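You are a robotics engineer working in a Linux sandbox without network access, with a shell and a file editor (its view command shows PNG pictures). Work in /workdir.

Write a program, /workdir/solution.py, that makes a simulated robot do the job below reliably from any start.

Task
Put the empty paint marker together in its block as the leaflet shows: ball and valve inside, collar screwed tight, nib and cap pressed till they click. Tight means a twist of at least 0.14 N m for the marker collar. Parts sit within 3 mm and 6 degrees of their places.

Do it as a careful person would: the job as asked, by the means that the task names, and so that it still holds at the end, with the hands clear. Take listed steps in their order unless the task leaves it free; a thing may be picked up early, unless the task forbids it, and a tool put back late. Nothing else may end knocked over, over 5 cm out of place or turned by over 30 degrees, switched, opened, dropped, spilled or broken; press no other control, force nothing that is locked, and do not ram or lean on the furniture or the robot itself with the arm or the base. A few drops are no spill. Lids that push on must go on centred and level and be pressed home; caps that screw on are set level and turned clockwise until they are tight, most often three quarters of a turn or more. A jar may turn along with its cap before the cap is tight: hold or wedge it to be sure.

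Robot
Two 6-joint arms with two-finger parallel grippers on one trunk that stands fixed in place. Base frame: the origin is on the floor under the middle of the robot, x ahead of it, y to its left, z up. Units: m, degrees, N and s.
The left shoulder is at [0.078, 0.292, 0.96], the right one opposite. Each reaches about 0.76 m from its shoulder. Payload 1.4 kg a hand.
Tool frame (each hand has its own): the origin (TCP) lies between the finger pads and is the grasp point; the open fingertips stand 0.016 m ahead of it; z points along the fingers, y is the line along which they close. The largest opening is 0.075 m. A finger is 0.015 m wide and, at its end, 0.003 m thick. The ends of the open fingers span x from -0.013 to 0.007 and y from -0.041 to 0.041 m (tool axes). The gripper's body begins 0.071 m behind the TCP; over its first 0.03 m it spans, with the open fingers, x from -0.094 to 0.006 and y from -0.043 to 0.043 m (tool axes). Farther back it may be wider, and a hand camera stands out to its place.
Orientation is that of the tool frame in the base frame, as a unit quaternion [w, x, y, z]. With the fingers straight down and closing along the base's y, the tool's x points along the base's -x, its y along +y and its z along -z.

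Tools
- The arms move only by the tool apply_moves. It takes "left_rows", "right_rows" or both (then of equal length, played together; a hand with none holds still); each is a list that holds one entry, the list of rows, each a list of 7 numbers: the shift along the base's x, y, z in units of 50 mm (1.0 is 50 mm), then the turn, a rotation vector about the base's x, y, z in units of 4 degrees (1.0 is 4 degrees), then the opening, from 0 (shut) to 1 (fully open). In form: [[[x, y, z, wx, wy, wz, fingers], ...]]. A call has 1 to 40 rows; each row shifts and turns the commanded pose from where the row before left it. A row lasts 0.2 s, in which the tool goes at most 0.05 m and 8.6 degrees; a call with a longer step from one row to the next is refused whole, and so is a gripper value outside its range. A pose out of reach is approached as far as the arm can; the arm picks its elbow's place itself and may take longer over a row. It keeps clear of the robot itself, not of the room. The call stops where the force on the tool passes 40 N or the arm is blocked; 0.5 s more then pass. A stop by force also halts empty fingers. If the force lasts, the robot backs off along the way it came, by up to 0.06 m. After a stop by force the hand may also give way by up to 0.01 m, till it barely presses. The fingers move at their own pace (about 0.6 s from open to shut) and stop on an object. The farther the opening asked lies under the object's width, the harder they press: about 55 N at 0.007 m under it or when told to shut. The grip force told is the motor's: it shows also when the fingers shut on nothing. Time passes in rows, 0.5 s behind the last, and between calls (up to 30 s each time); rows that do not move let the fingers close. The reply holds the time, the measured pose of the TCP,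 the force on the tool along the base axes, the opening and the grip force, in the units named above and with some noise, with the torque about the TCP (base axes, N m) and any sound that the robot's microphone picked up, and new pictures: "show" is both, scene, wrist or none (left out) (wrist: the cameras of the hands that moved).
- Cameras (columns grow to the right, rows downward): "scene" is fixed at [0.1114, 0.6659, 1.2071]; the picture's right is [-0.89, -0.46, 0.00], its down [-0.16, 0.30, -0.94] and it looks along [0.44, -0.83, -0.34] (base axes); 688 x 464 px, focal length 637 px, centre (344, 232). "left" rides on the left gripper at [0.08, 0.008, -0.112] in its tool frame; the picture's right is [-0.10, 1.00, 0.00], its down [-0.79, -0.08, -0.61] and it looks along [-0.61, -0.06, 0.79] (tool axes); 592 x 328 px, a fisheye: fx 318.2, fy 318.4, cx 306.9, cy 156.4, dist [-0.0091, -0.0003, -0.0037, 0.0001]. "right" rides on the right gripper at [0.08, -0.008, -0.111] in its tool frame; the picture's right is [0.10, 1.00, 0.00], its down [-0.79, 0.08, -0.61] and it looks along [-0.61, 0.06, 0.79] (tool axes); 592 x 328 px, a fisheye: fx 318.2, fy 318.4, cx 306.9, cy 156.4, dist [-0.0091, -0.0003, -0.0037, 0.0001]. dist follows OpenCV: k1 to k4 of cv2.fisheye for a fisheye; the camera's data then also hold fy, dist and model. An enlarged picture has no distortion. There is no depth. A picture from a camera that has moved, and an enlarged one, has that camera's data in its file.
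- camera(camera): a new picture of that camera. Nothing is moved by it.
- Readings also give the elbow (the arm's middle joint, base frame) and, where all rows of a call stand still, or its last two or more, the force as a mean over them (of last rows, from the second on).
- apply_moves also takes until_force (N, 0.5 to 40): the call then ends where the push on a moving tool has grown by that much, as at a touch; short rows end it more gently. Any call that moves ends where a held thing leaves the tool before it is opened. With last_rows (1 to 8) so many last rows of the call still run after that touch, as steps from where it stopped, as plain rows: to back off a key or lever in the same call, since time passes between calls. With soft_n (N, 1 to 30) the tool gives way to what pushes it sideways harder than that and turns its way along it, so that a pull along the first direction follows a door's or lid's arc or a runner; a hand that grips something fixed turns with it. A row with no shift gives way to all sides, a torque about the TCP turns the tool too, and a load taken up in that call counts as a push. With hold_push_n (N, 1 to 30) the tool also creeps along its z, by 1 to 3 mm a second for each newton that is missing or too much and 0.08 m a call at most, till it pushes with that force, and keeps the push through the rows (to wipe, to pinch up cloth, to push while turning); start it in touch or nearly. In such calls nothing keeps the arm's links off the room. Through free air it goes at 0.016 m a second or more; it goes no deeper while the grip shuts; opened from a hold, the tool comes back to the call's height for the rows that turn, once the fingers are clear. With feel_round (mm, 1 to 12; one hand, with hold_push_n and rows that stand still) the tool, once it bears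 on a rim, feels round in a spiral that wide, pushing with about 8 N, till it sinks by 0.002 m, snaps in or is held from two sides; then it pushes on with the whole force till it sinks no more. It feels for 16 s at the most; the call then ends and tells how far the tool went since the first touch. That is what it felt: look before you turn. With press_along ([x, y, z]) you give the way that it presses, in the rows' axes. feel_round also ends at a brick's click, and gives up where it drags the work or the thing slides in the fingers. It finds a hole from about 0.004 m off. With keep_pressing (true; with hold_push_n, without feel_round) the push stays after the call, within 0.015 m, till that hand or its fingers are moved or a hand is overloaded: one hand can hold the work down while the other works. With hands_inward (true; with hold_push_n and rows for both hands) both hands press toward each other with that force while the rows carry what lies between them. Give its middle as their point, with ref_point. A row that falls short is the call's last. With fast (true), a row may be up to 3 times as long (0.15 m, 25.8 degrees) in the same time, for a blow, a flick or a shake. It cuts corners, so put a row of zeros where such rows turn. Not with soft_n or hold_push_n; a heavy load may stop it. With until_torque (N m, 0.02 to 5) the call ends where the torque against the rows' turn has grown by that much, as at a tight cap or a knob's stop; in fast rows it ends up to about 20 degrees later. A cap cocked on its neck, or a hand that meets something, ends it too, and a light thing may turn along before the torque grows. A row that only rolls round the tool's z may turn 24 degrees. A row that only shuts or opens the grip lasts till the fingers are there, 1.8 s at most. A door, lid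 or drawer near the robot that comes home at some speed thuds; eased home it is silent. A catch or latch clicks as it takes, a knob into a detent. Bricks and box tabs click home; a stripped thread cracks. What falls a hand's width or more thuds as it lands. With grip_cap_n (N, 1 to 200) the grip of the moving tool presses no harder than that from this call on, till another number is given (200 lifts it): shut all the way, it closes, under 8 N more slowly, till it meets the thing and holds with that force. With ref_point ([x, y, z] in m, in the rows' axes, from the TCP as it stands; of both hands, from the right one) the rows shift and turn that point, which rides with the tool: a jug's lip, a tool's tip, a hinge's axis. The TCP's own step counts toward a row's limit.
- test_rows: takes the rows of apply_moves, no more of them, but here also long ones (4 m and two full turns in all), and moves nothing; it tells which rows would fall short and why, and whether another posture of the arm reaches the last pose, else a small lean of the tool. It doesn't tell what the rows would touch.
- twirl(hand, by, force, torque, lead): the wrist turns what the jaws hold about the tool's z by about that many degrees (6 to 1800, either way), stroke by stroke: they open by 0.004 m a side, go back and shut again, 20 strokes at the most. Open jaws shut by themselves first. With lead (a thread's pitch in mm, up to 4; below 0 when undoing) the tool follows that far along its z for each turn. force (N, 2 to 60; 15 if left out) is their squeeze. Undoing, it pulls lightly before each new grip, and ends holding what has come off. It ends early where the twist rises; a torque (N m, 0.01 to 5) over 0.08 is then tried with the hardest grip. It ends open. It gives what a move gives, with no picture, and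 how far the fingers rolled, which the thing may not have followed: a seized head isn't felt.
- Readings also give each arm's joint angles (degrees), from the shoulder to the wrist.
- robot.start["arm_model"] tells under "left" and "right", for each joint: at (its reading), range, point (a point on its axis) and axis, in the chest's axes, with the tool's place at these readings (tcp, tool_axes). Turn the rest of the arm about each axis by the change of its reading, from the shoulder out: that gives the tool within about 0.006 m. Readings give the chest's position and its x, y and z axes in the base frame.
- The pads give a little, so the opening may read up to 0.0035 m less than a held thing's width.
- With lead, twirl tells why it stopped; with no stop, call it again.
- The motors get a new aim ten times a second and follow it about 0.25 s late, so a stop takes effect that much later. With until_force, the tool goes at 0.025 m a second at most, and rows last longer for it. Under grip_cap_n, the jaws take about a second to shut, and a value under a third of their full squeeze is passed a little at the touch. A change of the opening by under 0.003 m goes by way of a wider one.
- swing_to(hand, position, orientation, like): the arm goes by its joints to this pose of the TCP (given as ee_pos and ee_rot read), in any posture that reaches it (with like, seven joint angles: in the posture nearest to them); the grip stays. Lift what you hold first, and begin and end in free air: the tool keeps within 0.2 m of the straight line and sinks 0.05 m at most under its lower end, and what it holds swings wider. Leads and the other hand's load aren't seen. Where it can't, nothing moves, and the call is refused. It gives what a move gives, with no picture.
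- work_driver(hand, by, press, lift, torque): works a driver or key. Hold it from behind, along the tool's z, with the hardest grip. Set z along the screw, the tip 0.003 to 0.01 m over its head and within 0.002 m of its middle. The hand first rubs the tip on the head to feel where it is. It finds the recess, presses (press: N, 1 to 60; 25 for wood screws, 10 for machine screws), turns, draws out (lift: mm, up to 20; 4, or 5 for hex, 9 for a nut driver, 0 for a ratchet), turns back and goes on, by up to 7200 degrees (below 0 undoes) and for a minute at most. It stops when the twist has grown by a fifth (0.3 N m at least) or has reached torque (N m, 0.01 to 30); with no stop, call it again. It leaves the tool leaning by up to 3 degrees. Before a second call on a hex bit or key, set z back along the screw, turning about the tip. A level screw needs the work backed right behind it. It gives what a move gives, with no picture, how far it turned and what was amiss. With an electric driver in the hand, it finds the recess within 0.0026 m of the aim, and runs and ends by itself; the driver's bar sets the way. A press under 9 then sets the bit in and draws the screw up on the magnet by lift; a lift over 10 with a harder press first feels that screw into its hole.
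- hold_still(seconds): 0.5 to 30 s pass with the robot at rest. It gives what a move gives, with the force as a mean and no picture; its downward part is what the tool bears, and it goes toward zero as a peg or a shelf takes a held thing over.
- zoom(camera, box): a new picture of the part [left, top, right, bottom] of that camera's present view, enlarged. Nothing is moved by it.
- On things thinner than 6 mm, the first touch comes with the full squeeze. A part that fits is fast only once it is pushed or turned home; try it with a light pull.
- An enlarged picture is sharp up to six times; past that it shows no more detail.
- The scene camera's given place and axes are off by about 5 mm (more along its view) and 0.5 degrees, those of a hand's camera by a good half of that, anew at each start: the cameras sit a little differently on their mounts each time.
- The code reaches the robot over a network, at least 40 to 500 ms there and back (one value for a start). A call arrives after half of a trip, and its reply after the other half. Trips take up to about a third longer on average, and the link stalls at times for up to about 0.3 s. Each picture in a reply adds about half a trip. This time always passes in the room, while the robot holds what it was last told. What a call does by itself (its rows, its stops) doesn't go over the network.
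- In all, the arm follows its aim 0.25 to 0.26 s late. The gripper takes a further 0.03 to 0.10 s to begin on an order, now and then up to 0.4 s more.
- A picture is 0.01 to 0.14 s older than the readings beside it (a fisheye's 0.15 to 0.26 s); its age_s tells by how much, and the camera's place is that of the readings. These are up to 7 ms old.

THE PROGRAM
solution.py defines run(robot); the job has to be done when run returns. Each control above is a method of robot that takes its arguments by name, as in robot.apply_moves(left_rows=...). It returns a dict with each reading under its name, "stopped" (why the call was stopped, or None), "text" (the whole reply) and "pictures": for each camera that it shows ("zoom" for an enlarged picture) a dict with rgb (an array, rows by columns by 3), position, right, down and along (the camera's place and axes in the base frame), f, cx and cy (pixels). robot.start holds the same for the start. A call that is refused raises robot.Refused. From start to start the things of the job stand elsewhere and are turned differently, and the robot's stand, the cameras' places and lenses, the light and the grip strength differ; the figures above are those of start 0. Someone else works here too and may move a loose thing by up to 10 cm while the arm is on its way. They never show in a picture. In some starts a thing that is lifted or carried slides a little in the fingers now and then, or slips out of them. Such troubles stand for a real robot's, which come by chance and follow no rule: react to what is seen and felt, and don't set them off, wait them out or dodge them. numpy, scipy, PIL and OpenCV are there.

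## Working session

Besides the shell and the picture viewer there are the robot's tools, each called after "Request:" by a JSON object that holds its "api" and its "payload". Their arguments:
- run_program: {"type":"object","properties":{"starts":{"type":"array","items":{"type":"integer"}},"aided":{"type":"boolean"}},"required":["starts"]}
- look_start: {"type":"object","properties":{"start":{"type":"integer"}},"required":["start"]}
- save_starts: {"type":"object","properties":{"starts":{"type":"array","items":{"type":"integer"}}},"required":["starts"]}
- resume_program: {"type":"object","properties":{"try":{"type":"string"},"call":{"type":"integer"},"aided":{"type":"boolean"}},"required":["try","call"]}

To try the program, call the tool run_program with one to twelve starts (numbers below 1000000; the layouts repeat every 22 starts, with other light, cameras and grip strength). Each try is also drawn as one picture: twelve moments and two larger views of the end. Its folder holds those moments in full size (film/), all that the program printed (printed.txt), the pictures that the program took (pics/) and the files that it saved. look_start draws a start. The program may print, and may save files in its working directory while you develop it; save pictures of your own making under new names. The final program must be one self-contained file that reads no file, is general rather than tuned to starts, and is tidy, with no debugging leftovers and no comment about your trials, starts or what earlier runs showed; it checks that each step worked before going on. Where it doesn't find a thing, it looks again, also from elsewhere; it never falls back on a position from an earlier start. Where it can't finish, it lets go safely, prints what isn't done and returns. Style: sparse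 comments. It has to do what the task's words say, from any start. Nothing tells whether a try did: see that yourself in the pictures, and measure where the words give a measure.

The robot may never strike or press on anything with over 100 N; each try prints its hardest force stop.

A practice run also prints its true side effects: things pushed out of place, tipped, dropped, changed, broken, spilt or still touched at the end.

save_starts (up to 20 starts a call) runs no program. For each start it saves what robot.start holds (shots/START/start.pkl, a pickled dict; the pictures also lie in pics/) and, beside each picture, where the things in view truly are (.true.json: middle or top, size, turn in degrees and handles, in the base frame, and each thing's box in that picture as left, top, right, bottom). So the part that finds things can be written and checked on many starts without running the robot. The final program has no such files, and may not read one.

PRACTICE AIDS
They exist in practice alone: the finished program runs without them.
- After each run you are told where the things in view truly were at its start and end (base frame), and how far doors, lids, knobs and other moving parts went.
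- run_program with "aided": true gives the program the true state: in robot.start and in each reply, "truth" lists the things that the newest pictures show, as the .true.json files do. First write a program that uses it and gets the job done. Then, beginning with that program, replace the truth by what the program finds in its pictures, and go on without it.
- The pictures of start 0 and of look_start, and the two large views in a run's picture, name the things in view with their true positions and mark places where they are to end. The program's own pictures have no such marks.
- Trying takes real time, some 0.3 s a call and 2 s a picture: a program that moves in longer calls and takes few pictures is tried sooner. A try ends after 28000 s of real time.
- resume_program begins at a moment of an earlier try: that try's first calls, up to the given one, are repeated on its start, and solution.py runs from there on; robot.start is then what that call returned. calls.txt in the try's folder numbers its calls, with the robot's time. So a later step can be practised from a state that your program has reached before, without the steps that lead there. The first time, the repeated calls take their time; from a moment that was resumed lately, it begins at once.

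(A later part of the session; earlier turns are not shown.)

```bash
cd /workdir && cat dev/job.py
```

```text
# ---------------------------------------------------------------- measuring at the marker

class Gauge:
    def __init__(self, bench):
        self.bench, self.tight = bench, False

    def watch(self, eyes, height):
        """Pictures of the marker at that height, each fitted to the barrel, whose lean is brought up to date."""
        bench, views = self.bench, []
        for eye in eyes:
            known = bench.look(eye).known if eye else bench.scene_known
            views.append(bench.look(eye, apply(bench.barrel, height * UP), 0.055))
            views[-1].known |= known
        rigid = [(BARREL, np.eye(4))] + [(COLLAR.shape, frame(None, COLLAR.seat * UP))] * self.tight
        others = bench.bodies() + [(arm.load[0].shape, arm.pose() @ arm.load[1]) for arm in bench.arms if arm.load]
        gripped = any(arm.jaw == 0 and arm.opening > 0.02 and not arm.load for arm in bench.arms)
        start, play = bench.board, [0.0002, 0.0002, 1e-5]
        if gripped or not any(view.known for view in views):
            start, play = shifted(start, gap(start, bench.barrel)[:3] * [1, 1, 0]), [0.002, 0.002, 1e-5]
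        terms = [(view, shape, lambda x, T=T: nudge(start, x) @ T)
                 for view in [v for v in views if v.known] or views for shape, T in rigid]
        fit = fit_edges(terms, play + [0.008, 0.008, 1e-4], 0.005, others, 3)
        bench.barrel = nudge(start, fit.x)
        trace('note', 'watch', fit.x * 1000, fit.support, [v.known for v in views])
        for view in views:
            terms = [(view, shape, lambda x, T=T: shifted(bench.barrel, x) @ T) for shape, T in rigid]
            doubt = 0.0004 if view.known else 0.0015
            fit = fit_edges(terms, [doubt] * 3, 3.75 * doubt, others)
            view.pose = shifted(view.pose, -fit.x)
            view.known |= mean_support(fit) > 0.45
        return [view for view in views if view.known] or views

    def best_fit(self, views, part, starts, prior, least):
        """The part's pose from the first start that fits well, else from the best. None if none fits."""
        best, bodies = (0.0, None), self.bench.bodies()
        for start in starts:
            T, fit = refine(views, part.shape, start, prior, (0.005, 0.002, 0.001), bodies, 3.0 if part is BALL else 7.0)
            best = max(best, (mean_support(fit), T, fit), key=lambda b: b[0])
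            if best[0] > 0.65:
                break
        trace('fitted', part.name, views, part.shape, starts[0], best[1], best[2]) if best[0] else 0
        return best[1] if best[0] > least else None

    def held(self, arm):
        """Measures how a part sits in the fingers over the marker."""
        part, hold = arm.load
        eyes, tips = (arm, arm.mate, None), (0, 10, -10, 22, -22)
        prior = [0.003] * 3 + [0.1, 0.1, 0.1 if part is NIB else 1e-4]
        if part is BALL:
            eyes, tips, prior = [arm], [0], [0.0003, 0.0003, 0.001] + [1e-4] * 3
        views = self.watch(eyes, (arm.pose() @ hold)[2, 3] - self.bench.barrel[2, 3] + part.length / 4)
        pads = arm.pose() @ frame(None, TIPS)
        starts = [nudge(pads, np.r_[-sag * UP, tip * DEG * pads[:3, 1]]) @ frame(None, -np.array(TIPS)) @ hold
                  for sag in (0, 0.004, -0.004) for tip in tips]
        T = self.best_fit(views, part, starts, prior, 0.42)
        if T is None:
            raise Trouble(f'the {part.name} is not seen in the fingers')
        arm.load = part, inv(arm.pose()) @ T

    def seated(self, part, eyes, heights, least=0.42):
        """How far above its seat a part sits in the marker, looked for at these heights. None if it is not there."""
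        bench = self.bench
        seat = inv(bench.barrel) @ bench.base(part) @ frame(None, part.seat * UP)
        views = self.watch(eyes, seat[2, 3] + heights[0] + 0.02)
        starts = [bench.barrel @ shifted(seat, height * UP) for height in heights]
        T = self.best_fit(views, part, starts, [0.0003, 0.0003, 0.003, 0.02, 0.02, 1e-4], least)
        if T is None:
            return None
        bench.fitted[part] = inv(bench.barrel) @ T
        trace('note', 'seated', part.name, (bench.fitted[part][2, 3] - seat[2, 3]) * 1000, bench.fitted[part][:2, 2:].ravel() * 1000)
        return bench.fitted[part][2, 3] - seat[2, 3]

    def face(self, height, distance, pitch):
        """Yields the hands that can look at the marker like that, the nearer first, each once it is there."""
        bench = self.bench
        spot = apply(bench.barrel, height * UP)
        for arm in sorted(bench.arms, key=lambda a: math.dist(a.kin.point[0], spot)):
            bench.park(arm.mate)
            if bench.go_look(arm, spot, distance, pitch * DEG, without=[BOARD, BARREL, *bench.fitted]):
                yield arm

    def ball(self, arm):
        """Tells whether the ball is seen at the bottom of the barrel."""
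        bench = self.bench
        seat = shifted(bench.barrel, BALL.seat * UP)
        bench.look(arm)
        view = bench.look(arm, seat[:3, 3], 0.035)
        fits = [refine([view], BALL.shape, shifted(seat, d), [0.002] * 3 + [1e-4] * 3, (0.003, 0.001), step=4.0)[1]
                for d in lattice(0.004, 0.004)]
        trace('note', 'peek', max(map(mean_support, fits)))
        return max(map(mean_support, fits)) > 0.5

    def slot(self, arm):
        """Finds how the collar's slot is turned. Tells whether it was seen."""
        bench = self.bench
        self.watch([arm], 0.11)
        view = bench.picture(arm, apply(bench.base(NIB), NIB.entry * UP), 0.025)
        disc = np.vstack([circle(r, 45, 72) for r in np.arange(5, 10.1, 0.5)]) * MM
        tone = view.sample(view.soft, view.project(apply(bench.base(NIB), disc)))
        odd = np.minimum(np.abs(np.log((tone + 4) / (np.median(tone[-72:], 0) + 4))).mean(1), 0.4)
        score, yaw = max((np.corrcoef(odd, (np.abs(disc @ rot(yaw * UP))[:, :2] < [0.0079, 0.0054]).all(1))[0, 1], yaw)
                         for yaw in np.arange(0, 180, 2) * DEG)
        T = refine([view], SLOT, bench.base(NIB) @ level(0, 0, 0, yaw), [0.0003] * 3 + [1e-3, 1e-3, 0.1], (0.001,), step=4.0)[0]
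        trace('note', 'slot', score, bearing(T[:3, 0]) / DEG)
        bench.fitted[COLLAR] = level(0, 0, COLLAR.seat, bearing((inv(bench.barrel) @ T)[:3, 0]))
        return score > 0.6


# ---------------------------------------------------------------- the job

class Job:
    def __init__(self, robot):
        self.robot, self.bench = robot, Bench(robot)
        self.scout, self.planner, self.gauge = Scout(self.bench), Planner(self.bench), Gauge(self.bench)
        self.origin, self.handled = None, set()

    def heard(self, sound):
        return any(sound in arm.heard for arm in self.bench.arms)

    def recheck(self, arm, part):
        bench = self.bench
        bench.look(arm)
        view = bench.look(arm, apply(bench.places[part], part.middle), 0.042)
        if view.sees(apply(bench.places[part], part.shape.points), bench.bodies([part, BOARD])).mean() < 0.3:
            return
        T, support = rest_fit([view], part, bench.places[part], bench.bodies())
        trace('fitted', 'recheck', [view], part.shape, bench.places[part], T, Fit(0, 0, support, 0))
        if support < 0.42:
            raise Trouble(f'the {part.name} is no longer where it was')
        bench.places[part] = T

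    def pick(self, part, grasp):
        bench, arm = self.bench, grasp.arm
        trace('note', 'pick', part.name, arm.name, grasp.hold[2], grasp[2:])
        bench.park(arm.mate)
        bench.go(arm, shifted(bench.places[part] @ grasp.hold, grasp.away), grasp.gape)
        self.recheck(arm, part)
        arm.exit = grasp.gape, grasp.away
        arm.glide(shifted(bench.places[part] @ grasp.hold, 0.25 * grasp.away))
        self.recheck(arm, part)
        T = bench.places[part] @ grasp.hold
        arm.glide(T, 0.003, free=False)
        arm.settle(T, (0, 0, 0.012), 0.0008, 0.0008)
        arm.grip(0.0, 12)
        if not 0.7 * grasp.width - 0.001 < arm.opening < grasp.width + 0.005:
            raise Trouble(f'the fingers missed the {part.name}')
        arm.grip(0.0, 15 if part is BALL else 35)
        trace('note', 'gripped', part.name, arm.opening, arm.squeeze)
        self.handled.add(part)
        arm.heard = arm.mate.heard = ''
        self.origin = bench.places.pop(part), grasp
        arm.load = part, inv(arm.pose()) @ self.origin[0]
        arm.glide(shifted(arm.pose(), 0.1 * grasp.away + 0.01 * UP), 0.004)
        arm.glide(shifted(T, grasp.away))
        arm.exit = None

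    def set_down(self, place, grasp):
        bench, arm = self.bench, grasp.arm
        part, hold = arm.load
        T = place @ grasp.hold
        T = shifted(T, max(0.0, apply(place, part.shape.points)[:, 2].min() - apply(T @ hold, part.shape.points)[:, 2].min()) * UP)
        if arm.exit:
            arm.glide(shifted(arm.pose(), arm.exit[1]))
            arm.exit = None
        bench.park(arm.mate)
        bench.go(arm, shifted(T, grasp.away))
        bench.look(arm)
        arm.exit = grasp.gape, grasp.away
        arm.glide(shifted(T, 0.1 * grasp.away + 0.008 * UP))
        arm.glide(shifted(T, -0.0005 * UP), 0.002, free=False)
        bench.places[part] = place
        arm.withdraw()

    def perched(self, part):
        return part in self.bench.places and self.bench.places[part][2, 3] > self.bench.board[2, 3] + 0.07

    def fetch(self, part):
        """Picks a part up so that it can be put in, by way of a better place if need be. Returns the arm."""
        bench, planner = self.bench, self.planner
        for patience in (7, 12, math.inf):
            perched = self.perched(part)
            T = bench.places[part] if perched else self.scout.locate(part)
            onward = planner.deliverable(part, T)
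            cost, grasp = planner.choose(part, T, onward)
            trace('note', 'cost', cost)
            detour = cost > patience and not perched and planner.detour(part, T, onward)
            if not detour:
                break
            self.pick(part, detour[0])
            self.set_down(*detour[1:])
        if grasp is None:
            raise Trouble(f'found no way to pick up the {part.name}')
        self.pick(part, grasp)
        return grasp.arm

    def bring(self, arm, part):
        """Carries a part over the marker and has the other hand watch. Returns the tool's pose by the part's height."""
        bench, watcher = self.bench, arm.mate
        goal = self.planner.delivery(arm, part, inv(arm.load[1]), bench.obstacles(arm, [BARREL, *bench.fitted], False))[1]
        if goal is None:
            raise Trouble(f'the {part.name} cannot be brought over the marker')
        goal = inv(bench.base(part)) @ goal

        def above(height, aside=(0, 0)):
            T = bench.base(part) @ shifted(goal, (*aside, height)) @ inv(arm.load[1])
            if arm.reach(T, 0.0) is None:
                raise Trouble(f'the {part.name} has turned too far in the fingers')
            return T
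        bench.go(arm, above(part.hover + 0.018))
        if part is not BALL:
            spot = apply(bench.base(part), (part.entry - 0.02) * UP)
            own = bearing(spot - apply(arm.pose(), arm.mount[:3, 3]))
            side = min((own + 90 * DEG, own - 90 * DEG), key=lambda a: abs(wrap(a - bearing(spot - watcher.kin.point[0]))))
            bench.go_look(watcher, spot, 0.24, 60 * DEG, side, without=[BARREL, *bench.fitted])
        return above

    def foot(self, arm):
        """Where the held part's foot is, from the place at which it enters."""
        part, hold = arm.load
        return (inv(self.bench.base(part)) @ arm.pose() @ hold)[:3, 3] - part.entry * UP

    def entered(self, arm):
        foot = self.foot(arm)
        return foot[2] < -0.0035 and np.linalg.norm(foot[:2]) < 0.008

    def centre(self, arm, above, aside=(0, 0)):
        part, hold = arm.load
        arm.settle(above(0.0018, aside), hold[:3, 3], 0.6 * part.leeway, 1.2 * part.leeway, lambda: self.entered(arm))

    def aim(self, arm, above):
        """Keeps the held part just over its opening, till the cameras see it centred there."""
        part = arm.load[0]
        for tries in range(5):
            self.centre(arm, above)
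            if self.entered(arm):
                return
            self.gauge.held(arm)
            trace('note', 'aimed', self.foot(arm) * 1000)
            if np.linalg.norm(self.foot(arm)[:2]) < part.leeway + 0.0004 * tries:
                return
        raise Trouble(f'the {part.name} could not be centred')

    def pass_nib(self, arm, above):
        """Brings the cap's mouth down past the tip of the nib."""
        tip = NIB.seat + NIB.length - CAP.entry
        for _ in range(5):
            arm.settle(above(tip + 0.004), arm.load[1][:3, 3], 0.001, 0.002)
            arm.nod(tip - 0.008 - self.foot(arm)[2])
            trace('note', 'pass', self.foot(arm) * 1000)
            if self.foot(arm)[2] < tip - 0.004:
                return
            arm.nod(tip + 0.006 - self.foot(arm)[2])
            self.gauge.held(arm)
        raise Trouble('the cap catches on the nib')

    def enter(self, arm, above):
        """Dips the held part, lifting it and trying a little aside wherever it catches, till it sinks in."""
        for dips in range(18):
            if dips % 3:
                self.centre(arm, above, 0.0003 * math.sqrt(dips - 1) * np.array([math.cos(2.4 * dips), math.sin(2.4 * dips)]))
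            else:
                self.aim(arm, above)
            for _ in range(2):
                if not self.entered(arm):
                    arm.nod(-0.005 - self.foot(arm)[2])
            trace('note', 'dip', self.foot(arm) * 1000, arm.force)
            if self.entered(arm):
                return
            arm.nod(0.0018 - self.foot(arm)[2])
        raise Trouble(f'the {arm.load[0].name} catches on the rim')

    def lower(self, arm, above):
        """Lets the part that has entered down in short steps, as far as it goes easily."""
        depth, heights = arm.load[0].depth, [1.0] * 3 + [self.foot(arm)[2]]
        while 0.001 - depth < heights[-1] < heights[-4] - 0.001:
            arm.glide(above(max(heights[-1] - 0.004, -depth - 0.001)), 0.001, free=False)
            heights.append(self.foot(arm)[2])
            trace('note', 'lower', self.foot(arm) * 1000, arm.force)

    def confirm(self, part, eyes):
        """Looks whether a part that has left the fingers is in the marker. One that sticks out is noted as loose."""
        bench, gauge = self.bench, self.gauge
        if part is BALL:
            if next(map(gauge.ball, gauge.face(0.008, 0.25, 0)), bool(eyes) and self.heard('thud')):
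                bench.fitted[part] = frame(None, part.seat * UP)
            return part in bench.fitted
        heights = [0.007 * (part is COLLAR), *np.arange(0, part.entry - part.seat + 0.003, 0.005)]
        height = gauge.seated(part, eyes or [*itertools.islice(gauge.face(0.11, 0.24, 55), 1), None], heights, 0.5)
        if height is not None and height > part.rest:
            bench.places[part] = bench.barrel @ bench.fitted.pop(part)
        return part in bench.fitted

    def put_in(self, part):
        gauge = self.gauge
        self.scout.review()
        if part in self.handled and self.confirm(part, None):
            self.bench.places.pop(part, None)
            return
        if part is NIB and not self.perched(part) and not any(map(gauge.slot, gauge.face(0.136, 0.21, 25))):
            raise Trouble('the slot in the collar is not seen')
        arm = self.fetch(part)
        above = self.bring(arm, part)
        arm.glide(above(part.hover), 0.004)
        gauge.held(arm)
        arm.exit = arm.opening + 0.012, 0.03 * UP
        if part is CAP:
            self.pass_nib(arm, above)
        arm.glide(above(0.003), 0.002)
        if part is BALL:
            self.aim(arm, above)
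        else:
            self.enter(arm, above)
            self.lower(arm, above)
        arm.withdraw()
        if not self.confirm(part, (arm, arm.mate, None)):
            raise Trouble(f'the {part.name} did not go in')

    def height(self, part, eyes, guesses):
        """How far above its seat a part in the marker is."""
        height = self.gauge.seated(part, eyes, guesses)
        if height is None:
            del self.bench.fitted[part]
            raise Trouble(f'the {part.name} is not seen in the marker')
        return height

    def hold_barrel(self, arm, grip):
        bench = self.bench
        back = -0.035 * (bench.barrel @ grip)[:3, 2]
        bench.go(arm, shifted(bench.barrel @ grip, back), 0.042)
        arm.exit = 0.042, back
        for share in (0.4, 0):
            bench.look(arm)
            arm.glide(shifted(bench.barrel @ grip, share * back), 0.004)
        arm.settle(bench.barrel @ grip, TIPS, 0.0007, 0.003)
        arm.grip(0.0, 55)
        if abs(arm.opening - 0.025) > 0.005:
            raise Trouble('the fingers missed the barrel')

    def hold_collar(self, arm, force):
        arm.grip(0.0, force)
        trace('note', 'collar grip', arm.opening * 1000)
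        if abs(arm.opening - 0.022) > 0.005:
            raise Trouble('the fingers missed the collar')

    def tighten(self, arm, arc, yaw, last, idle):
        """Turns on in short steps with a firm grip, till the twist is enough or the stroke ends. Returns the yaw."""
        self.hold_collar(arm, 42)
        twist = firm = 0.0
        while yaw > last + 2 * DEG and not self.gauge.tight:
            step = (8 if twist < 0.1 else 3) * DEG
            arm.sweep(arc(yaw, yaw - step, 4.1 * DEG), rest=False)
            yaw -= step
            twist = arm.torque[2] - np.interp(yaw, *np.transpose(idle or [(0, 0.1)]))
            firm = firm + step if twist > 0.17 else 0.0
            self.gauge.tight = bool(twist > 0.28 or firm > 20 * DEG)
            trace('note', 'twist', twist, arm.mate.torque[2])
        return yaw

    def screw(self):
        """Runs the collar down with a grip that slips early, then tightens it by the measured twist."""
        bench, gauge = self.bench, self.gauge
        gauge.tight = False
        self.scout.review()
        holder, grip, turner, tilt, first, last = self.planner.twist()
        self.hold_barrel(holder, grip)

        def stance(yaw):
            aside = apply(bench.fitted[COLLAR], COLLAR.waist * UP) * [1, 1, 0]
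            return bench.barrel @ shifted(holding(TURN_AT, yaw, tilt, TIPS), aside)

        def arc(a, b, step=7 * DEG):
            return [stance(yaw) for yaw in np.linspace(a, b, int(abs(b - a) / step) + 2)[1:]]
        bench.go(turner, shifted(stance(first), 0.03 * UP), TURN_GAPE)
        idle, spent, snug = [], 0.0, False
        height = self.height(COLLAR, [turner], [0.007, 0.0, 0.004])
        turner.exit = TURN_GAPE, 0.03 * UP
        turner.glide(stance(first))
        while not gauge.tight and spent < 5 * 2 * math.pi:
            turner.settle(stance(first), TIPS, 0.001, 0.0025)
            yaw = last
            if snug or height < 0.0004:
                yaw = self.tighten(turner, arc, first, last, idle)
            elif idle:
                self.hold_collar(turner, 14)
                turner.sweep(arc(first, last), rest=False)
                snug = turner.torque[2] - idle[0][1] > 0.09 or spent > 3.2 * 2 * math.pi
                trace('note', 'end', turner.torque[2])
            else:
                self.hold_collar(turner, 14)
                for end in np.arange(first, last + 0.01, -10 * DEG) - 10 * DEG:
                    turner.sweep(arc(end + 10 * DEG, end), rest=False)
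                    idle.insert(0, (end, min(turner.torque[2], 0.12)))
                trace('note', 'idle', np.array(idle)[:, 1])
            spent += first - yaw
            turner.relax(TURN_GAPE)
            if not gauge.tight:
                turner.sweep(arc(yaw, first))
            height = self.height(COLLAR, [turner], [height, 0.0, 0.004])
        if not gauge.tight or height > 0.003:
            raise Trouble('the collar does not run down its thread')
        bench.fitted[COLLAR] = frame(None, COLLAR.seat * UP)
        turner.withdraw()
        holder.withdraw()
        bench.barrel = bench.board.copy()

    def press(self, part):
        """Presses a part down, harder step by step, till it clicks."""
        bench = self.bench
        if self.heard('snap'):
            return
        grasp = self.planner.pressing(part)
        if grasp is None:
            raise Trouble(f'found no way to press the {part.name}')
        arm = grasp.arm
        bench.park(*bench.arms)
        bench.go(arm, shifted(bench.barrel @ bench.fitted[part] @ grasp.hold, grasp.away), grasp.gape)
        self.height(part, [arm, None], [0.001, 0.006])
        T = bench.barrel @ bench.fitted[part]
        arm.exit = grasp.gape, grasp.away
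        arm.glide(T @ grasp.hold, 0.004)
        arm.settle(T @ grasp.hold, PINCHES[0][0], 0.0008, 0.001)
        arm.grip(0.0, 200)
        q = arm.q + arm.lead(0)
        push = arm.effort(arm.q, T[:3, 3])
        for force in range(2, 25, 2):
            arm.send([q + push * force] * 3)
            trace('note', 'press', force, arm.force)
            if self.heard('snap'):
                break
        arm.send([q + push * 2] * 2)
        arm.withdraw()
        self.height(part, [arm, None], [0.0, 0.005])
        if not self.heard('snap'):
            raise Trouble(f'the {part.name} did not click')

    def install(self, part):
        if part not in self.bench.fitted:
            self.put_in(part)
        if part is COLLAR:
            self.screw()
        elif part.base:
            self.press(part)

    def recover(self):
        """Sets down what is held, unless it is in the marker already, lets go and brings both arms clear."""
        for arm in sorted(self.bench.arms, key=lambda a: -a.pose()[2, 3]):
            if arm.load:
                arm.grip(0.0)
                if arm.opening > 0.004 and not self.entered(arm):
                    self.set_down(*self.origin)
            arm.withdraw()
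        self.bench.park(*self.bench.arms)

    def attempt(self, action):
        try:
            action()
        except (Trouble, self.robot.Refused) as trouble:
            print(trouble)
            trace('trouble', trouble)
            return False
        return True

    def persist(self, action, tries=6):
        for _ in range(tries):
            if self.attempt(action):
                return True
            any(self.attempt(self.recover) for _ in range(3))
        return False
```

```bash
cd /workdir && cat dev/plan.py dev/parts.py
```

```text
# ---------------------------------------------------------------- choosing grasps

Grasp = collections.namedtuple('Grasp', 'arm hold width gape away')
PINCHES = (((0, 0, 0.009), 0.0), ((0, 0, 0.0122), 1.0), ((0.0025, 0, 0.0125), 1.5), ((-0.003, 0, 0.0125), 1.5))
TIPS = (0, 0, 0.0105)
TURN_AT, TURN_GAPE = 0.13, 0.033


def holding(height, yaw, tilt, pinch=PINCHES[0][0]):
    """The tool's pose in the frame of a part that it pinches at that height."""
    return frame(tool_axes(yaw, tilt), height * UP) @ frame(None, -np.array(pinch))


def strain(arm, T):
    """A cost for the posture at a pose: small in the middle of the arm's reach, infinite outside."""
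    q = arm.reach(T, 3 * DEG)
    if q is None:
        return math.inf
    failures = sum(np.abs(q - other).max() < 25 * DEG for other in arm.shunned)
    return (6 * DEG / arm.slack(q)) ** 2 + 0.3 * (q[4] - math.pi / 2) ** 2 + 0.15 * q[5] ** 2 + 2.5 * failures


def level_frame(part, T):
    """The same place, with a round part's x axis turned as far up as it goes."""
    if part is BALL:
        return frame(None, apply(T, part.waist * UP) - part.waist * UP)
    if part is NIB or abs(T[2, 2]) > 0.9:
        return T
    y = unit(np.cross(T[:3, 2], UP))
    return frame(np.c_[np.cross(y, T[:3, 2]), y, T[:3, 2]], T[:3, 3])


def holds(part, T):
    """(cost, tool pose in the part's frame) of the grasps that leave the part's foot free."""
    base = inv(T) @ level_frame(part, T)
    for yaw, tilt, (pinch, cost) in itertools.product(range(0, 360, 90 if part is NIB else 15), range(-75, 96, 5), PINCHES):
        yield cost + ((tilt - 22) / 45) ** 2, base @ holding(part.waist, yaw * DEG, tilt * DEG, pinch)


def handles(part, T):
    """The same for the grasps that only serve to carry it elsewhere."""
    lying = abs(T[2, 2]) < 0.9
    ahead = bearing(T[:3, 2 * lying])
    heights = part.length / 2, part.waist, part.length / 5
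    for yaw, skew, tilt, (pinch, cost) in itertools.product(range(0, 360, 90), (0, -10, 10), range(-40, 60, 6), PINCHES):
        endwise = lying and yaw % 180 > 0
        for height in heights[:1] if endwise else heights[part is COLLAR:]:
            tool = shifted(holding(0, ahead + (yaw + skew) * DEG, tilt * DEG, pinch), apply(T, height * UP))
            yield cost + 3 * endwise + abs(skew) / 5, inv(T) @ tool


def girth(part, hold):
    """How wide the part is between the pads."""
    height = apply(hold, TIPS)[2]
    near = [p for p in part.shape.pieces if p[:, 2].min() - 0.006 < height < p[:, 2].max() + 0.006 or abs(hold[2, 1]) > 0.7]
    return float(np.ptp(np.vstack(near) @ hold[:3, 1]))


class Planner:
    def __init__(self, bench):
        self.bench = bench

    def way_in(self, arm, T, width, room):
        """The opening and the shift with which the hand can come to a grasp, and a cost for tightness."""
        def leeway(shift, gape):
            pose = shifted(T, shift)
            q = arm.reach(pose, 2 * DEG)
            if q is None:
                return 0.0
            spheres = arm.spheres(q, gape, pose=pose)
            spheres[:, 3] += np.clip(0.1 * (np.linalg.norm(spheres[:, :3] - T[:3, 3], axis=1) - 0.03), 0, 0.006)
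            things, floor, _ = room(spheres)
            return things * (things > 0.0015 and floor > 0.0003)

        for spare in (0.016, 0.01, 0.006):
            gape = min(width + spare, FULL)
            there = leeway(np.zeros(3), gape)
            for way in (unit(UP - T[:3, 2]), UP, -T[:3, 2]) if there else ():
                away = 0.06 / max(way[2], 0.6) * way
                least = min(there, *(leeway(k * away, gape) for k in (0.18, 0.45, 1)))
                if least:
                    return gape, away, 0.004 / min(least, 0.01) + (0.016 / spare - 1) * 1.5
        return None

    def best(self, options, check):
        """The cheapest of (cost, ...) options once check has added its own cost or refused."""
        best = math.inf, None
        for cost, *option in sorted(options, key=lambda o: o[0])[:1500]:
            if cost + 0.4 >= best[0]:
                break
            extra, result = check(*option) or (math.inf, None)
            best = min(best, (cost + extra, result), key=lambda b: b[0])
        return best

    def goals(self, part):
        """Poses in which the part enters the marker."""
        base = self.bench.base(part)
        return [base @ level(0, 0, part.entry, yaw * DEG) for yaw in range(0, 360, 180 if part is NIB else 15)]

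    def delivery(self, arm, part, hold, room):
        def check(goal):
            least = 1.0
            for rise in (0, part.hover + 0.018, -min(part.entry - part.seat, part.waist)):
                q = arm.reach(shifted(goal @ hold, rise * UP), 2 * DEG)
                if q is None:
                    return None
                least = min(least, *room(arm.spheres(q, 0.04)))
            return (0.008 / min(least, 0.02), goal) if least > 0.008 else None
        return self.best([(strain(arm, shifted(goal @ hold, 0.01 * UP)), goal) for goal in self.goals(part)], check)

    def usable(self, T, candidates):
        """Those grasps, for either arm, in which the hand points down and stays above the table."""
        hand = hand_spheres(30, 0)
        for cost, hold in candidates:
            tool = T @ hold
            if tool[2, 2] < -0.3 and abs(tool[2, 1]) < 0.6 and (apply(tool, hand[:, :3])[:, 2] - hand[:, 3]).min() > self.bench.table:
                yield from ((cost + 8 * tool[2, 1] ** 2, arm, hold) for arm in self.bench.arms)

    def deliverable(self, part, T):
        """The grasps on a part that rests like this with which it could be put in."""
        bench, known, options = self.bench, {}, []
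        beside = {arm: bench.obstacles(arm, [part, BARREL, *bench.fitted], False) for arm in bench.arms}
        for cost, arm, hold in self.usable(T, holds(part, T)):
            key = arm, *hold[2, :3].round(2), *hold[0, :3].round(2) * (part is NIB)
            if key not in known:
                known[key] = self.delivery(arm, part, hold, beside[arm])[0]
            if known[key] < math.inf:
                options.append((cost + known[key], arm, hold))
        return options

    def choose(self, part, T, options):
        """The cost of the best grasp among the options that the hand can get to, and that grasp."""
        rooms = {arm: self.bench.obstacles(arm, [part], False) for arm in self.bench.arms}

        def check(arm, hold):
            width = girth(part, hold)
            way = self.way_in(arm, T @ hold, width, rooms[arm])
            blind = self.bench.hidden(apply(T @ hold, arm.mount[:3, 3]), apply(T, part.middle), [part])
            return way and (way[2] + 4 * blind, Grasp(arm, hold, width, *way[:2]))
        return self.best([(cost + strain(arm, T @ hold), arm, hold) for cost, arm, hold in options], check)

    def free_spots(self, part):
        bench = self.bench
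        room = bench.obstacles(bench.arms[0], [part], False)
        for x, y in itertools.product(np.arange(-0.32, 0.33, 0.04), (-0.16, -0.135, -0.11, -0.025, 0.025)):
            floor = floor_at(lattice(0.035, 0.035) + (x, y, 0))
            spot = apply(bench.board, (x, y, floor[0]))
            if np.ptp(floor) == 0 and room(np.array([[*spot, 0.03]]))[0] > 0.025:
                yield spot

    def detour(self, part, T, onward):
        """A grasp on a part, a new place where one of the onward grasps is easy, and the way to set it down there."""
        carries = list(self.usable(T, handles(part, T)))
        anchor = np.r_[apply(T, part.middle)[:2], apply(T, part.shape.points)[:, 2].min()]
        places = [level(*spot, yaw * DEG) @ shifted(T, -anchor) for spot in self.free_spots(part) for yaw in range(0, 360, 20)]
        likely = sorted(onward, key=lambda o: o[0])[:20]
        firsts = [self.choose(part, T, [c for c in carries if c[1] is arm]) for arm in self.bench.arms]
        for _, grasp in sorted(firsts, key=lambda f: f[0]):
            def check(place):
                landing = self.choose(part, place, [(0, grasp.arm, grasp.hold)])[1]
                return landing and self.choose(part, place, likely)[1] and (0, (grasp, place, landing))
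            options = [(strain(grasp.arm, place @ grasp.hold), place) for place in places] if grasp and likely else []
            options = [(0.5 * cost + min(c + strain(arm, place @ hold) for c, arm, hold in likely), place)
                       for cost, place in options if cost < math.inf]
            plan = self.best(options, check)[1]
            if plan:
                return plan
        return None

    def postures(self, arm, poses, opening):
        """For each pose (cost, the arm's spheres), or None where it is out of reach or too near to something."""
        room = self.bench.obstacles(arm, [BARREL, *self.bench.fitted], False)
        for T in poses:
            cost = strain(arm, T)
            spheres = arm.spheres(arm.reach(T, 0), opening) if cost < 5 else None
            yield (cost, spheres) if cost < 5 and room(spheres).min() > 0.006 else None

    def twist(self):
        """Who holds the barrel and how, and who turns the collar: at which tilt, from which yaw to which."""
        barrel, yaws, options = self.bench.barrel, np.arange(-130, 131, 10) * DEG, []
        grips = [holding(height * MM, yaw * DEG, tilt * DEG, TIPS)
                 for height in (50, 62, 72) for yaw in range(0, 360, 6) for tilt in (-70, -62, -54, -47, 70, 77)]
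        for turner in self.bench.arms:
            holder = turner.mate
            ahead = bearing(barrel[:3, 3] - turner.kin.point[0]) - bearing(barrel[:3, 0])
            turns = {tilt: list(self.postures(turner, [barrel @ holding(TURN_AT, ahead + y, tilt, TIPS) for y in yaws], TURN_GAPE))
                     for tilt in np.array([-30, -15, 0, 15, 30, 45, 57, 68, 78]) * DEG}
            fronts = self.postures(holder, [barrel @ T for T in grips], 0.027)
            backs = self.postures(holder, [barrel @ shifted(T, -0.035 * T[:3, 2]) for T in grips], 0.042)
            for T, front, back in zip(grips, fronts, backs):
                for tilt, stances in turns.items() if front and back else ():
                    run = []
                    for yaw, stance in zip(ahead + yaws, stances):
                        room = spacing(stance[1], front[1]) if stance else 0
                        run = run[-11:] + [stance[0] + (0.02 / room) ** 2] if room > 0.007 else []
                        for n in range(3, len(run) + 1):
                            cost = 12 / (n - 1) + sum(run[-n:]) / n + 0.5 * front[0] + abs(tilt)
                            options.append((cost, holder, T, turner, tilt, yaw, yaw - (n - 1) * 10 * DEG))
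        if not options:
            raise Trouble('found no way to hold the barrel while the collar is turned')
        trace('note', 'twist cost', min(o[0] for o in options))
        return min(options, key=lambda o: o[0])[1:]

    def pressing(self, part):
        """The grasp on a part in the marker with which an arm gives way least as it presses down."""
        bench, options = self.bench, []
        T = bench.barrel @ bench.fitted[part]
        for arm, yaw, tilt in itertools.product(bench.arms, range(0, 360, 90 if part is NIB else 15), range(-30, 55, 3)):
            hold = holding(part.waist, yaw * DEG, tilt * DEG)
            q = arm.reach(T @ hold, 3 * DEG)
            if q is not None and arm.reach(shifted(T @ hold, 0.03 * UP), 4 * DEG) is not None:
                give = 25 * arm.effort(q, T[:3, 3]) / (10 * DEG)
                options.append((2 * give[3:] @ give[3:] + strain(arm, T @ hold), arm, hold, girth(part, hold)))
        rooms = {arm: bench.obstacles(arm, [BARREL, *bench.fitted], False) for arm in bench.arms}

        def check(arm, hold, width):
            if rooms[arm](arm.spheres(arm.reach(T @ hold, 0), width + 0.012)).min() > 0.01:
                return 0, Grasp(arm, hold, width, width + 0.012, 0.03 * UP)
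        return self.best(options, check)[1]


# ---------------------------------------------------------------- finding the loose parts

Sighting = collections.namedtuple('Sighting', 'score support part pose')
PALE, DARK, ORANGE, KNOWN = range(4)
TINT = {BALL: PALE, VALVE: PALE, COLLAR: DARK, NIB: PALE, CAP: ORANGE}
RAYS = circle(1.0, 0.0, 24)[:, :2]


def ramp(x, low, high):
    return np.clip((x - low) / (high - low), 0, 1)


def tints(view, board, others):
    """Per pixel: whether something pale, dark or orange stands before the wood or the table, and whether that can be told."""
    log = np.log(view.soft + 12)
    tone = np.dstack([log[..., 0] - log[..., 1], log[..., 1] - log[..., 2], log.mean(-1)])
    covered = view.mask([(s, view.pose @ T) for s, T, _ in view.screens] + others + [(RING, board)])
    outline = cv2.blur(view.mask([(BOARD, board)]), (5, 5))
    known = (cv2.dilate(covered, np.ones((9, 9))) == 0) & (np.abs(outline - 0.5) > 0.49)
    known[[0, -1]] = known[:, [0, -1]] = False
    wood = known & (outline > 0.5)
    table = known & ~wood & (view.mask([(AROUND, board)]) > 0)
    usual = np.float32([0.18, 0.29, 0.27])
    if table.sum() > 8000:
        tone -= np.median(tone[table][::7], 0)
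    elif wood.sum() > 8000:
        tone -= np.median(tone[wood][::7], 0) - usual
    else:
        return np.zeros(known.shape + (4,), np.float32)
    red, yellow, light = cv2.split(tone)
    grain = np.median((red + yellow)[wood][::7]) if wood.sum() > 8000 else usual[:2].sum()
    plain = np.float32(table & (np.abs(red) + np.abs(yellow) < 0.05) & (np.abs(light) < 0.3))
    lighter = light - cv2.blur(light * plain, (71, 71)) / (cv2.blur(plain, (71, 71)) + 0.02)
    odd = np.where(wood, ramp(grain - red - yellow, 0.06, 0.15),
                   np.maximum(ramp(red + yellow, 0.07, 0.14) * ramp(lighter, -0.45, -0.2), ramp(lighter, 0.06, 0.16)))
    orange = ramp(red, 0.4, 0.6)
    sunk = cv2.morphologyEx(light, cv2.MORPH_BLACKHAT, np.ones((int(0.06 * view.scale(board[:3, 3])) | 1,) * 2))
    dark = np.maximum(ramp(np.minimum(sunk, -lighter), 0.2, 0.65) * ramp(red + yellow, 0.3, 0.2), ramp(-light, 0.6, 0.9)) * (1 - orange)
    large = cv2.morphologyEx(orange, cv2.MORPH_OPEN, np.ones((int(0.009 * view.scale(board[:3, 3])) + 1,) * 2))
    return np.float32(np.dstack([np.maximum(odd, orange) * (1 - large) * (1 - dark), dark, orange, known]) * known[..., None])


def remoteness(points):
    return np.maximum(np.abs(points[..., :2]) - [0.26, 0.14], 0).max(-1)


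def floor_at(points):
    """The height of the board or table under points given in the board's frame."""
    return np.where((np.abs(points[..., :2]) < [0.2005, 0.0655]).all(-1), 0.0, -0.018)


@functools.lru_cache(maxsize=None)
def stances(part):
    """The ways in which a part can rest, its middle over the origin: (how unlikely, its poses for each yaw)."""
    if part is BALL:
        return [(0.0, np.eye(4)[None])]
    lying = rot([0, part.lean, 0])
    ways = [(0.0, np.eye(3), 180 if part is NIB else 1), (0.0, lying, 360)]
    ways += [(0.02, lying @ rot(math.pi / 2 * UP), 360)] * (part is NIB)
    ways += [(0.1, rot([0, math.pi, 0]), 1)] * (part in (COLLAR, CAP))
    out = []
    for odds, R, span in ways:
        T = frame(R, np.r_[-R[:2] @ part.middle, -(part.shape.points @ R[2]).min()])
        out.append((odds, np.array([level(0, 0, 0, yaw * DEG) @ T for yaw in range(0, span, 10)])))
    return out


def contrast(views, part, poses, shifts):
    """For each pose and shift: the part's tint inside its outline, less that just outside."""
    total = 0
    for view in views:
        middle = poses[:, :3, :3] @ part.middle + poses[:, :3, 3]
        centre = view.project(middle)[:, None]
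        uv = view.project(part.shape.points @ poses[:, :3, :3].transpose(0, 2, 1) + poses[:, None, :3, 3]) - centre
        rim = ((uv @ RAYS.T).max(1)[:, None] / np.maximum(RAYS @ RAYS.T, 1e-6)).min(-1)
        radii = np.stack([0.3 * rim, 0.7 * rim, rim + 0.002 * view.scale(middle[0]) + 1], 1)
        probes = (centre[:, None] + radii[..., None] * RAYS).reshape(-1, 2)
        moves = view.project(middle[0] + shifts) - centre[0]
        seen = view.sample(view.tints, probes + moves[:, None])[..., [TINT[part], KNOWN]]
        total += seen.reshape(len(shifts), len(poses), 3, len(RAYS), 2).mean(3)
    share = total[..., 0] / (total[..., 1] + 0.1)
    return (share @ [0.4, 0.6, -1]).T


def likeness(views, part, poses, shifts):
    """For each pose and shift: the share of the part's edges that have an edge of the picture near them."""
    total, middle = 0, apply(poses[0], part.middle)
    for view in views:
        k = 1.5 / MM / view.scale(middle)
        corner = view.project(middle) * k - 90
        patch = cv2.warpAffine(view.soft, np.c_[np.eye(2) * k, -corner], (180, 180), borderMode=cv2.BORDER_REPLICATE)
        gy, gx = np.gradient(np.log(cv2.GaussianBlur(patch, (0, 0), 0.6) + 45), axis=(0, 1))
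        power = [((gx * x + gy * y) ** 2).mean(-1) for x, y in RAYS[:12]]
        edges = np.array([cv2.GaussianBlur(cv2.dilate((p / (power[0] + power[6] + 0.025 ** 2)) ** 6, np.ones((5, 5))), (0, 0), 0.8)
                          for p in power])
        moves = view.project(middle + shifts) - view.project(middle)
        rows = []
        for T in poses:
            _, uv, normals, _ = view.outline(part.shape, T, (), 3.5 / k)
            j, i = np.clip(np.rint((uv + moves[:, None]) * k - corner), 0, 179).astype(int).transpose(2, 0, 1)
            rows.append(edges[np.abs(normals @ RAYS[:12].T).argmax(1), i, j].sum(1) / (len(uv) + 3))
        total += np.array(rows)
    return total / len(views)


def blobs(views, board, tint, count):
    """The spots on the bench at which most views show something small with that tint."""
    grid = lattice(0.45, 0.003).reshape(301, 301, 3)
    grid[..., 2] = floor_at(grid) + 0.007
    total = np.zeros((301, 301, 2), np.float32)
    for view in views:
        uv = view.project(apply(board, grid))
        total += view.sample(view.tints, uv)[..., [tint, KNOWN]] * view.inside(uv)[..., None]
    plan = cv2.GaussianBlur(total[..., 0] / (total[..., 1] + 0.15 * total[..., 1].max() + 1e-6), (0, 0), 1.2)
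    plan = cv2.GaussianBlur(cv2.morphologyEx(plan, cv2.MORPH_TOPHAT, np.ones((25, 25))), (0, 0), 0.5 if tint == PALE else 2.5)
    plan /= np.float32(1 + 6 * remoteness(grid))
    peaks = np.argwhere((plan >= cv2.dilate(plan, np.ones((11, 11)))) & (plan > 0.2))
    return [grid[i, j] * [1, 1, 0] for i, j in sorted(peaks, key=lambda p: -plan[tuple(p)])[:count]]


def best_views(views, point, bodies, count):
    spots = point + BEADS * 0.008
    shares = [view.sees(spots, bodies).mean() for view in views]
    ranked = sorted(zip(shares, views), key=lambda pair: -pair[0] ** 2 * pair[1].scale(point))
    return [view for share, view in ranked if share > 0.4][:count]


def agreement(views, shape, T, bodies):
    """How well a body's edges lie on the pictures, each of which may be a little off."""
    fits = [refine([view], shape, T, [0.0003] * 3 + [0.003] * 3, (0.0012,), bodies, 5.0)[1] for view in views]
    return float(sum(fit.support @ fit.counts for fit in fits) / (sum(fit.counts[0] for fit in fits) + 3))


def rest_fit(views, part, T, bodies, reaches=(0.004, 0.0012), step=5.0):
    """Slides and turns a resting part till its edges lie on the pictures."""
    for reach in reaches:
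        pivot = frame(None, part.middle)

        def place(x, middle=T @ pivot):
            return nudge(middle, x) @ inv(pivot)
        turns = [0.03, 0.03, 0.15] if abs(T[2, 2]) < 0.9 else [0.003, 0.003, 0.15 if part is NIB else 1e-4]
        fit = fit_edges([(view, part.shape, place) for view in views], [0.003, 0.003, 0.0001] + turns, reach, bodies, step=step)
        T = place(fit.x)
    return T, agreement(views, part.shape, T, bodies)


def sightings(views, board, bodies, part, spot):
    """What speaks for each way in which the part could rest near a spot of the board's frame, the best first."""
    spots = spot + lattice(0.006 if part is BALL else 0.015, 0.0015 if part is BALL else 0.0025)
    spots[:, 2] = floor_at(spots)
    spots = apply(board, spots)
    middle = spots[len(spots) // 2]
    views = best_views(views, middle + 0.012 * UP, bodies, 7)
    guesses, found = [], []
    for odds, poses in stances(part) if views else ():
        scores = contrast(views, part, shifted(poses, middle), spots - middle)
        if scores.max() > 0.15:
            scores += 1.5 * likeness(views[:3], part, shifted(poses, middle), spots - middle)
            first = scores.max(1).argmax()
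            for k in {first, (first + 18) % len(poses)}:
                guesses.append((scores[k].max(), odds, shifted(poses[k], spots[scores[k].argmax()])))
    for score, odds, T in guesses:
        if score > 0.75 * max(g[0] for g in guesses):
            T, support = rest_fit(views[:5], part, T, bodies)
            score = contrast(views, part, T[None], np.zeros((1, 3)))[0, 0] + support
            found.append(Sighting(score - odds, support, part, T))
    return sorted(found, key=lambda s: -s.score)


def detect(views, board, bodies, parts, misses=()):
    """The most likely pose of each part, no two in one place. Misses are (part, point) where a close look found nothing."""
    def middle(s):
        return apply(s.pose, s.part.middle)

    def worth(s):
        missed = sum(part is s.part and math.dist(point, middle(s)) < 0.015 for part, point in misses)
        return s.score - 2 * remoteness(apply(inv(board), middle(s))) - 0.25 * missed

    for view in views:
        view.tints = tints(view, board, [b for b in bodies if b[0] is not BOARD])
    spots = {tint: blobs(views, board, tint, 3 if tint == ORANGE else 8) for tint in {TINT[part] for part in parts}}
    seen = [s for part in parts for spot in spots[TINT[part]] for s in sightings(views, board, bodies, part, spot)]
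    trace('sightings', seen)
    chosen = {}
    for s in sorted(seen, key=worth, reverse=True):
        if s.part not in chosen and worth(s) > 0.6 and all(math.dist(middle(s), middle(o)) > 0.014 for o in chosen.values()):
            chosen[s.part] = s
    trace('note', 'detected', [(p.name, round(worth(s), 2), middle(s) * 1000, round(s.pose[2, 2])) for p, s in chosen.items()])
    return {part: s.pose for part, s in chosen.items()}
```

```bash
cd /workdir && cat dev/dbg.py dev/e15.py dev/main.py dev/e16.py dev/t21.py dev/t5.py dev/build.sh dev/sum.sh; grep -n "reach(" dev/{kin,vis,shapes,find,parts,arm,bench,survey,plan,job}.py
```

```text
import pickle,time
np.set_printoptions(precision=2,suppress=True,linewidth=200)
LOG=open('log.txt','w')
def say(*a): print(*a,file=LOG,flush=True)
def trace(kind,*a):
    if kind=='sent' and (x:=[l for l in a[1]['text'].split('\n') if not l.startswith(('left_','right_','chest','clock','stops so far','left joints','right joints'))]): say('REPLY',a[1]['clock'],x)
    if kind=='registered': say('reg',a[0] and a[0].name,a[2].support,a[2].counts,a[2].x*1000)
    if kind=='settled' and a[1]>5: say('settled',a[1],a[2]*1000)
N=[0]; SENT=[]
def draw(view,bodies,col=(0,255,0)):
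    im=(255*(view.rgb/255.)**.7).astype(np.uint8)
    for s,T in bodies:
        for u in view.outline(s,T,bodies,6)[1]: cv2.circle(im,tuple(np.round(u).astype(int)),1,col,-1)
    return im
_trace=trace
def trace(kind,*a):
    if kind=='registered' and a[2].support[0]>.6 and np.abs(a[2].x[:3]).max()<.0015: return
    _trace(kind,*a)
    if kind=='sent': SENT.append((a[0].name,a[0].q,a[0].aim,a[0].force,a[0].torque,a[0].kin.jacobian(a[0].q)[1]))
    if kind=='note': say(*a)
    if kind=='trouble':
        import traceback; say('TROUBLE',a[0],[f.name for f in traceback.extract_tb(a[0].__traceback__)])
    if kind=='fitted':
        tag,views,shape,T0,T,fit=a; N[0]+=1
        say('fit',N[0],tag,gap(T0,T)*[1e3,1e3,1e3,57,57,57],fit.support,fit.counts)
        cv2.imwrite(f'f{N[0]:03d}_{tag}.jpg',np.hstack([cv2.resize(draw(v,[(shape,T)]),(592,592))[::-1,::-1,::-1] for v in views]))
def from_truth(b,robot):
    TR={t['name']:t for t in robot.start['truth']}; B=TR['marker filling board']
    W=b.board@inv(level(*B['centre'][:2],.758,B['yaw']*DEG))
    for p in PARTS:
        t=[t for n,t in TR.items() if n.endswith(p.name)][0]
        b.places[p]=W@level(*t['centre'][:2],t['foot_top_z'][0],t['yaw']*DEG)
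class Counter:
    def __init__(s,r,n=0): s.r=r; s.n=n; s.start=r.start; s.Refused=r.Refused; s.seen={}
    def __getattr__(s,k):
        def f(**kw):
            s.n+=1; out=getattr(s.r,k)(**kw); s.last=out
            if 'truth' in out: s.truth={t['name'].split()[-1]:t for t in out['truth']}; [s.seen.setdefault(k,[]).append(t) for k,t in s.truth.items()]
            return out
        return f
def _named(robot): return dict(robot=robot,**{k:v for k,v in globals().items() if isinstance(v,(Part,Shape,type)) and k[0].isupper() and getattr(v,'__module__',__name__)==__name__})
def checkpoint(name,robot,obj):
    ids={id(v):k for k,v in _named(robot).items()}
    class P(pickle.Pickler):
        def persistent_id(s,o): return ids.get(id(o))
    with open(f'ck_{name}.pkl','wb') as f: P(f).dump((robot.n,obj))
    say('CHECKPOINT',name,robot.n)
def restore(path,robot):
    names=_named(robot)
    class U(pickle.Unpickler):
        def persistent_load(s,k): return names[k]
    n,obj=U(open(path,'rb')).load()
    if robot: robot.n=n
    b=obj.bench if hasattr(obj,'bench') else obj[0] if isinstance(obj,tuple) else obj
    for a in b.arms: a.__dict__.update({'eye':8 if a.name=='left' else -8,'in_step':True,'shunned':[],**a.__dict__})
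    return obj
def true(robot,*names):
    robot.zoom(camera='scene',box=[0,0,688,464])
    return {n:[robot.truth[n][k] for k in ('centre','yaw','tilt')] for n in names if n in robot.truth}
import glob
RESUME=None
def run(robot):
    robot=Counter(robot); first=0
    if RESUME: J=restore(glob.glob('/workdir/runs/%s/ck_%s.pkl'%RESUME)[0],robot); first=int(RESUME[1][0])
    else: J=Job(robot)
    count=collections.Counter()
    def hook(name):
        f=getattr(Job,name)
        def g(self,*a):
            key=f'{i}{name[:3]}'; count[key]+=1
            checkpoint(key+str(count[key]),robot,self); return f(self,*a)
        setattr(Job,name,g)
    for n in ('put_in','screw','press'): hook(n)
    try:
        for i,part in list(enumerate(PARTS))[first:]:
            say('####',part.name,'cpu',int(time.process_time()))
            if not J.persist(functools.partial(J.install,part)): say('FAILED',part.name); print('FAILED',part.name); break
        else: say('DONE',J.persist(J.recover))
    except Exception:
        import traceback; say('CRASH',traceback.format_exc()); print('CRASH')
    pickle.dump(SENT,open('sent.pkl','wb'))


def run(robot):
    job = Job(robot)
    steps = ['put the ball in', 'put the valve in', 'screw the collar on tight', 'press the nib in', 'press the cap on']
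    for i, part in enumerate(PARTS):
        if not job.persist(functools.partial(job.install, part)):
            print('Not done:', ', '.join(steps[i:]))
            return
    print('The marker is put together.' if job.persist(job.recover) else 'Not done: bring the hands clear')
def run(robot):
    robot=Counter(robot); b=Bench(robot); out=[]
    b.park(*b.arms); out.append((None,b.overview(),[]))
    for y,arm in itertools.product((0,.12),b.arms):
        b.park(arm.mate)
        ok=b.go_look(arm,np.array([.5,y*(1 if arm.name=='left' else -1),.75]),.47,35*DEG)
        say(arm.name,ok,np.degrees(arm.q),arm.pose()[:3,3])
        if ok:
            say('fingers',b.find_fingers(arm),arm.mount[:3,3]*1000)
            out.append((arm.name,b.picture(arm),[b.picture(arm,side=s) for s in (-1,1)]))
    for _,v,hs in out:
        for w in [v]+hs: del w.soft
    checkpoint('high',robot,(b,out))
exec(open('/workdir/dev/t5.py').read())
dv.trace=lambda k,*a: 0
J=restore('/workdir/runs/035_start51/ck_2scr1.pkl',None); rng=np.random.default_rng(0)
for arm in J.bench.arms:
    E=[]
    while len(E)<2000:
        q=np.radians(rng.uniform([-70,-30,8,-85,15,-115],[70,90,160,85,165,115]))
        if arm.slack(q)<0: continue
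        T=arm.pose(q); e=gap(arm.pose(arm.joints(T)),T); E.append([np.linalg.norm(e[:3])*1000,np.linalg.norm(e[3:])*57,q[2]*57,arm.slack(q)*57])
    E=np.array(E); print(arm.kin.bend*57,[np.percentile(E[m,:2],[50,99,100],axis=0).T for m in (E[:,3]>2,E[:,3]<=2)])
import sys,os;sys.path.insert(0,'/workdir/dev'); os.makedirs('/tmp/w',exist_ok=True); os.chdir('/tmp/w')
import dv;globals().update(dv.load(*os.environ.get('LIB','kin vis shapes find parts arm bench survey plan job dbg').split()))
dv.say=print
def survey(s):
    b,views,seen=restore(glob.glob(f'/workdir/runs/02[45]_start{s}/ck_survey.pkl')[0],None)
    for v in views: v.soft=cv2.GaussianBlur(v.rgb.astype(np.float32),(0,0),0.8)
    B=(seen.get('board') or seen['barrel'])[0]; W=b.board@inv(level(*B['centre'][:2],.758,B['yaw']*DEG)); tr={}
    for p in PARTS:
        if p.name in seen:
            t=seen[p.name][-1]; tr[p]=dict(c=apply(W,t['centre']),tilt=t['tilt'],yaw=t['yaw']*DEG+bearing(W[:,0]),moved=t['centre']!=seen[p.name][0]['centre'])
    return b,views,tr
def close(s):
    b,out,seen=restore(glob.glob(f'/workdir/runs/026_start{s}/ck_close.pkl')[0],None)
    for v in sum(out.values(),[]): v.soft=cv2.GaussianBlur(v.rgb.astype(np.float32),(0,0),0.8); v.tints=tints(v,b.board,b.bodies([BOARD,*PARTS]))
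    B=(seen.get('board') or seen['barrel'])[0]; W=b.board@inv(level(*B['centre'][:2],.758,B['yaw']*DEG)); tr={}
    for p in PARTS:
        if p.name in seen:
            t=seen[p.name][-1]; tr[p]=dict(c=apply(W,t['centre']),tilt=t['tilt'],yaw=t['yaw']*DEG+bearing(W[:,0]),raw=t)
    return b,out,tr
#!/bin/bash
cd /workdir; cat dev/{kin,vis,shapes,find,parts,arm,bench,survey,plan,job,dbg,$1}.py > solution.py
#!/bin/bash
cd /workdir; date; for d in $(ls -d runs/$1_* | sort -t t -k3 -n); do echo "== ${d#runs/} $(grep -E '^REPLY' $d/log.txt | sed -E "s/REPLY ([0-9]+)\.[0-9] /\1/; s/heard: //; s/'//g" | cut -c1-120 | xargs -d'\n') $(grep -E '^(FAILED|DONE)' $d/log.txt)"; grep -A1 -E "^TROUBLE" $d/log.txt | grep ^TROUBLE | sed "s/'attempt', 'install', 'g', //; s/'//g" | uniq -c | cut -c5-170; grep -A30 CRASH $d/log.txt | tail -8; done
dev/arm.py:70:    def reach(self, T, margin):
dev/arm.py:206:        if self.reach(T, 0.0) is None:
dev/bench.py:104:                    yield arm.reach(shifted(T, lift * UP - back * T[:3, 2]))
dev/bench.py:144:        if arm.reach(T, 0.0) is None:
dev/bench.py:170:            q = arm.reach(T, 5 * DEG)
dev/plan.py:18:    q = arm.reach(T, 3 * DEG)
dev/plan.py:69:            q = arm.reach(pose, 2 * DEG)
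dev/plan.py:106:                q = arm.reach(shifted(goal @ hold, rise * UP), 2 * DEG)
dev/plan.py:177:            spheres = arm.spheres(arm.reach(T, 0), opening) if cost < 5 else None
dev/plan.py:212:            q = arm.reach(T @ hold, 3 * DEG)
dev/plan.py:213:            if q is not None and arm.reach(shifted(T @ hold, 0.03 * UP), 4 * DEG) is not None:
dev/plan.py:219:            if rooms[arm](arm.spheres(arm.reach(T @ hold, 0), width + 0.012)).min() > 0.01:
dev/job.py:208:            if arm.reach(T, 0.0) is None:
```

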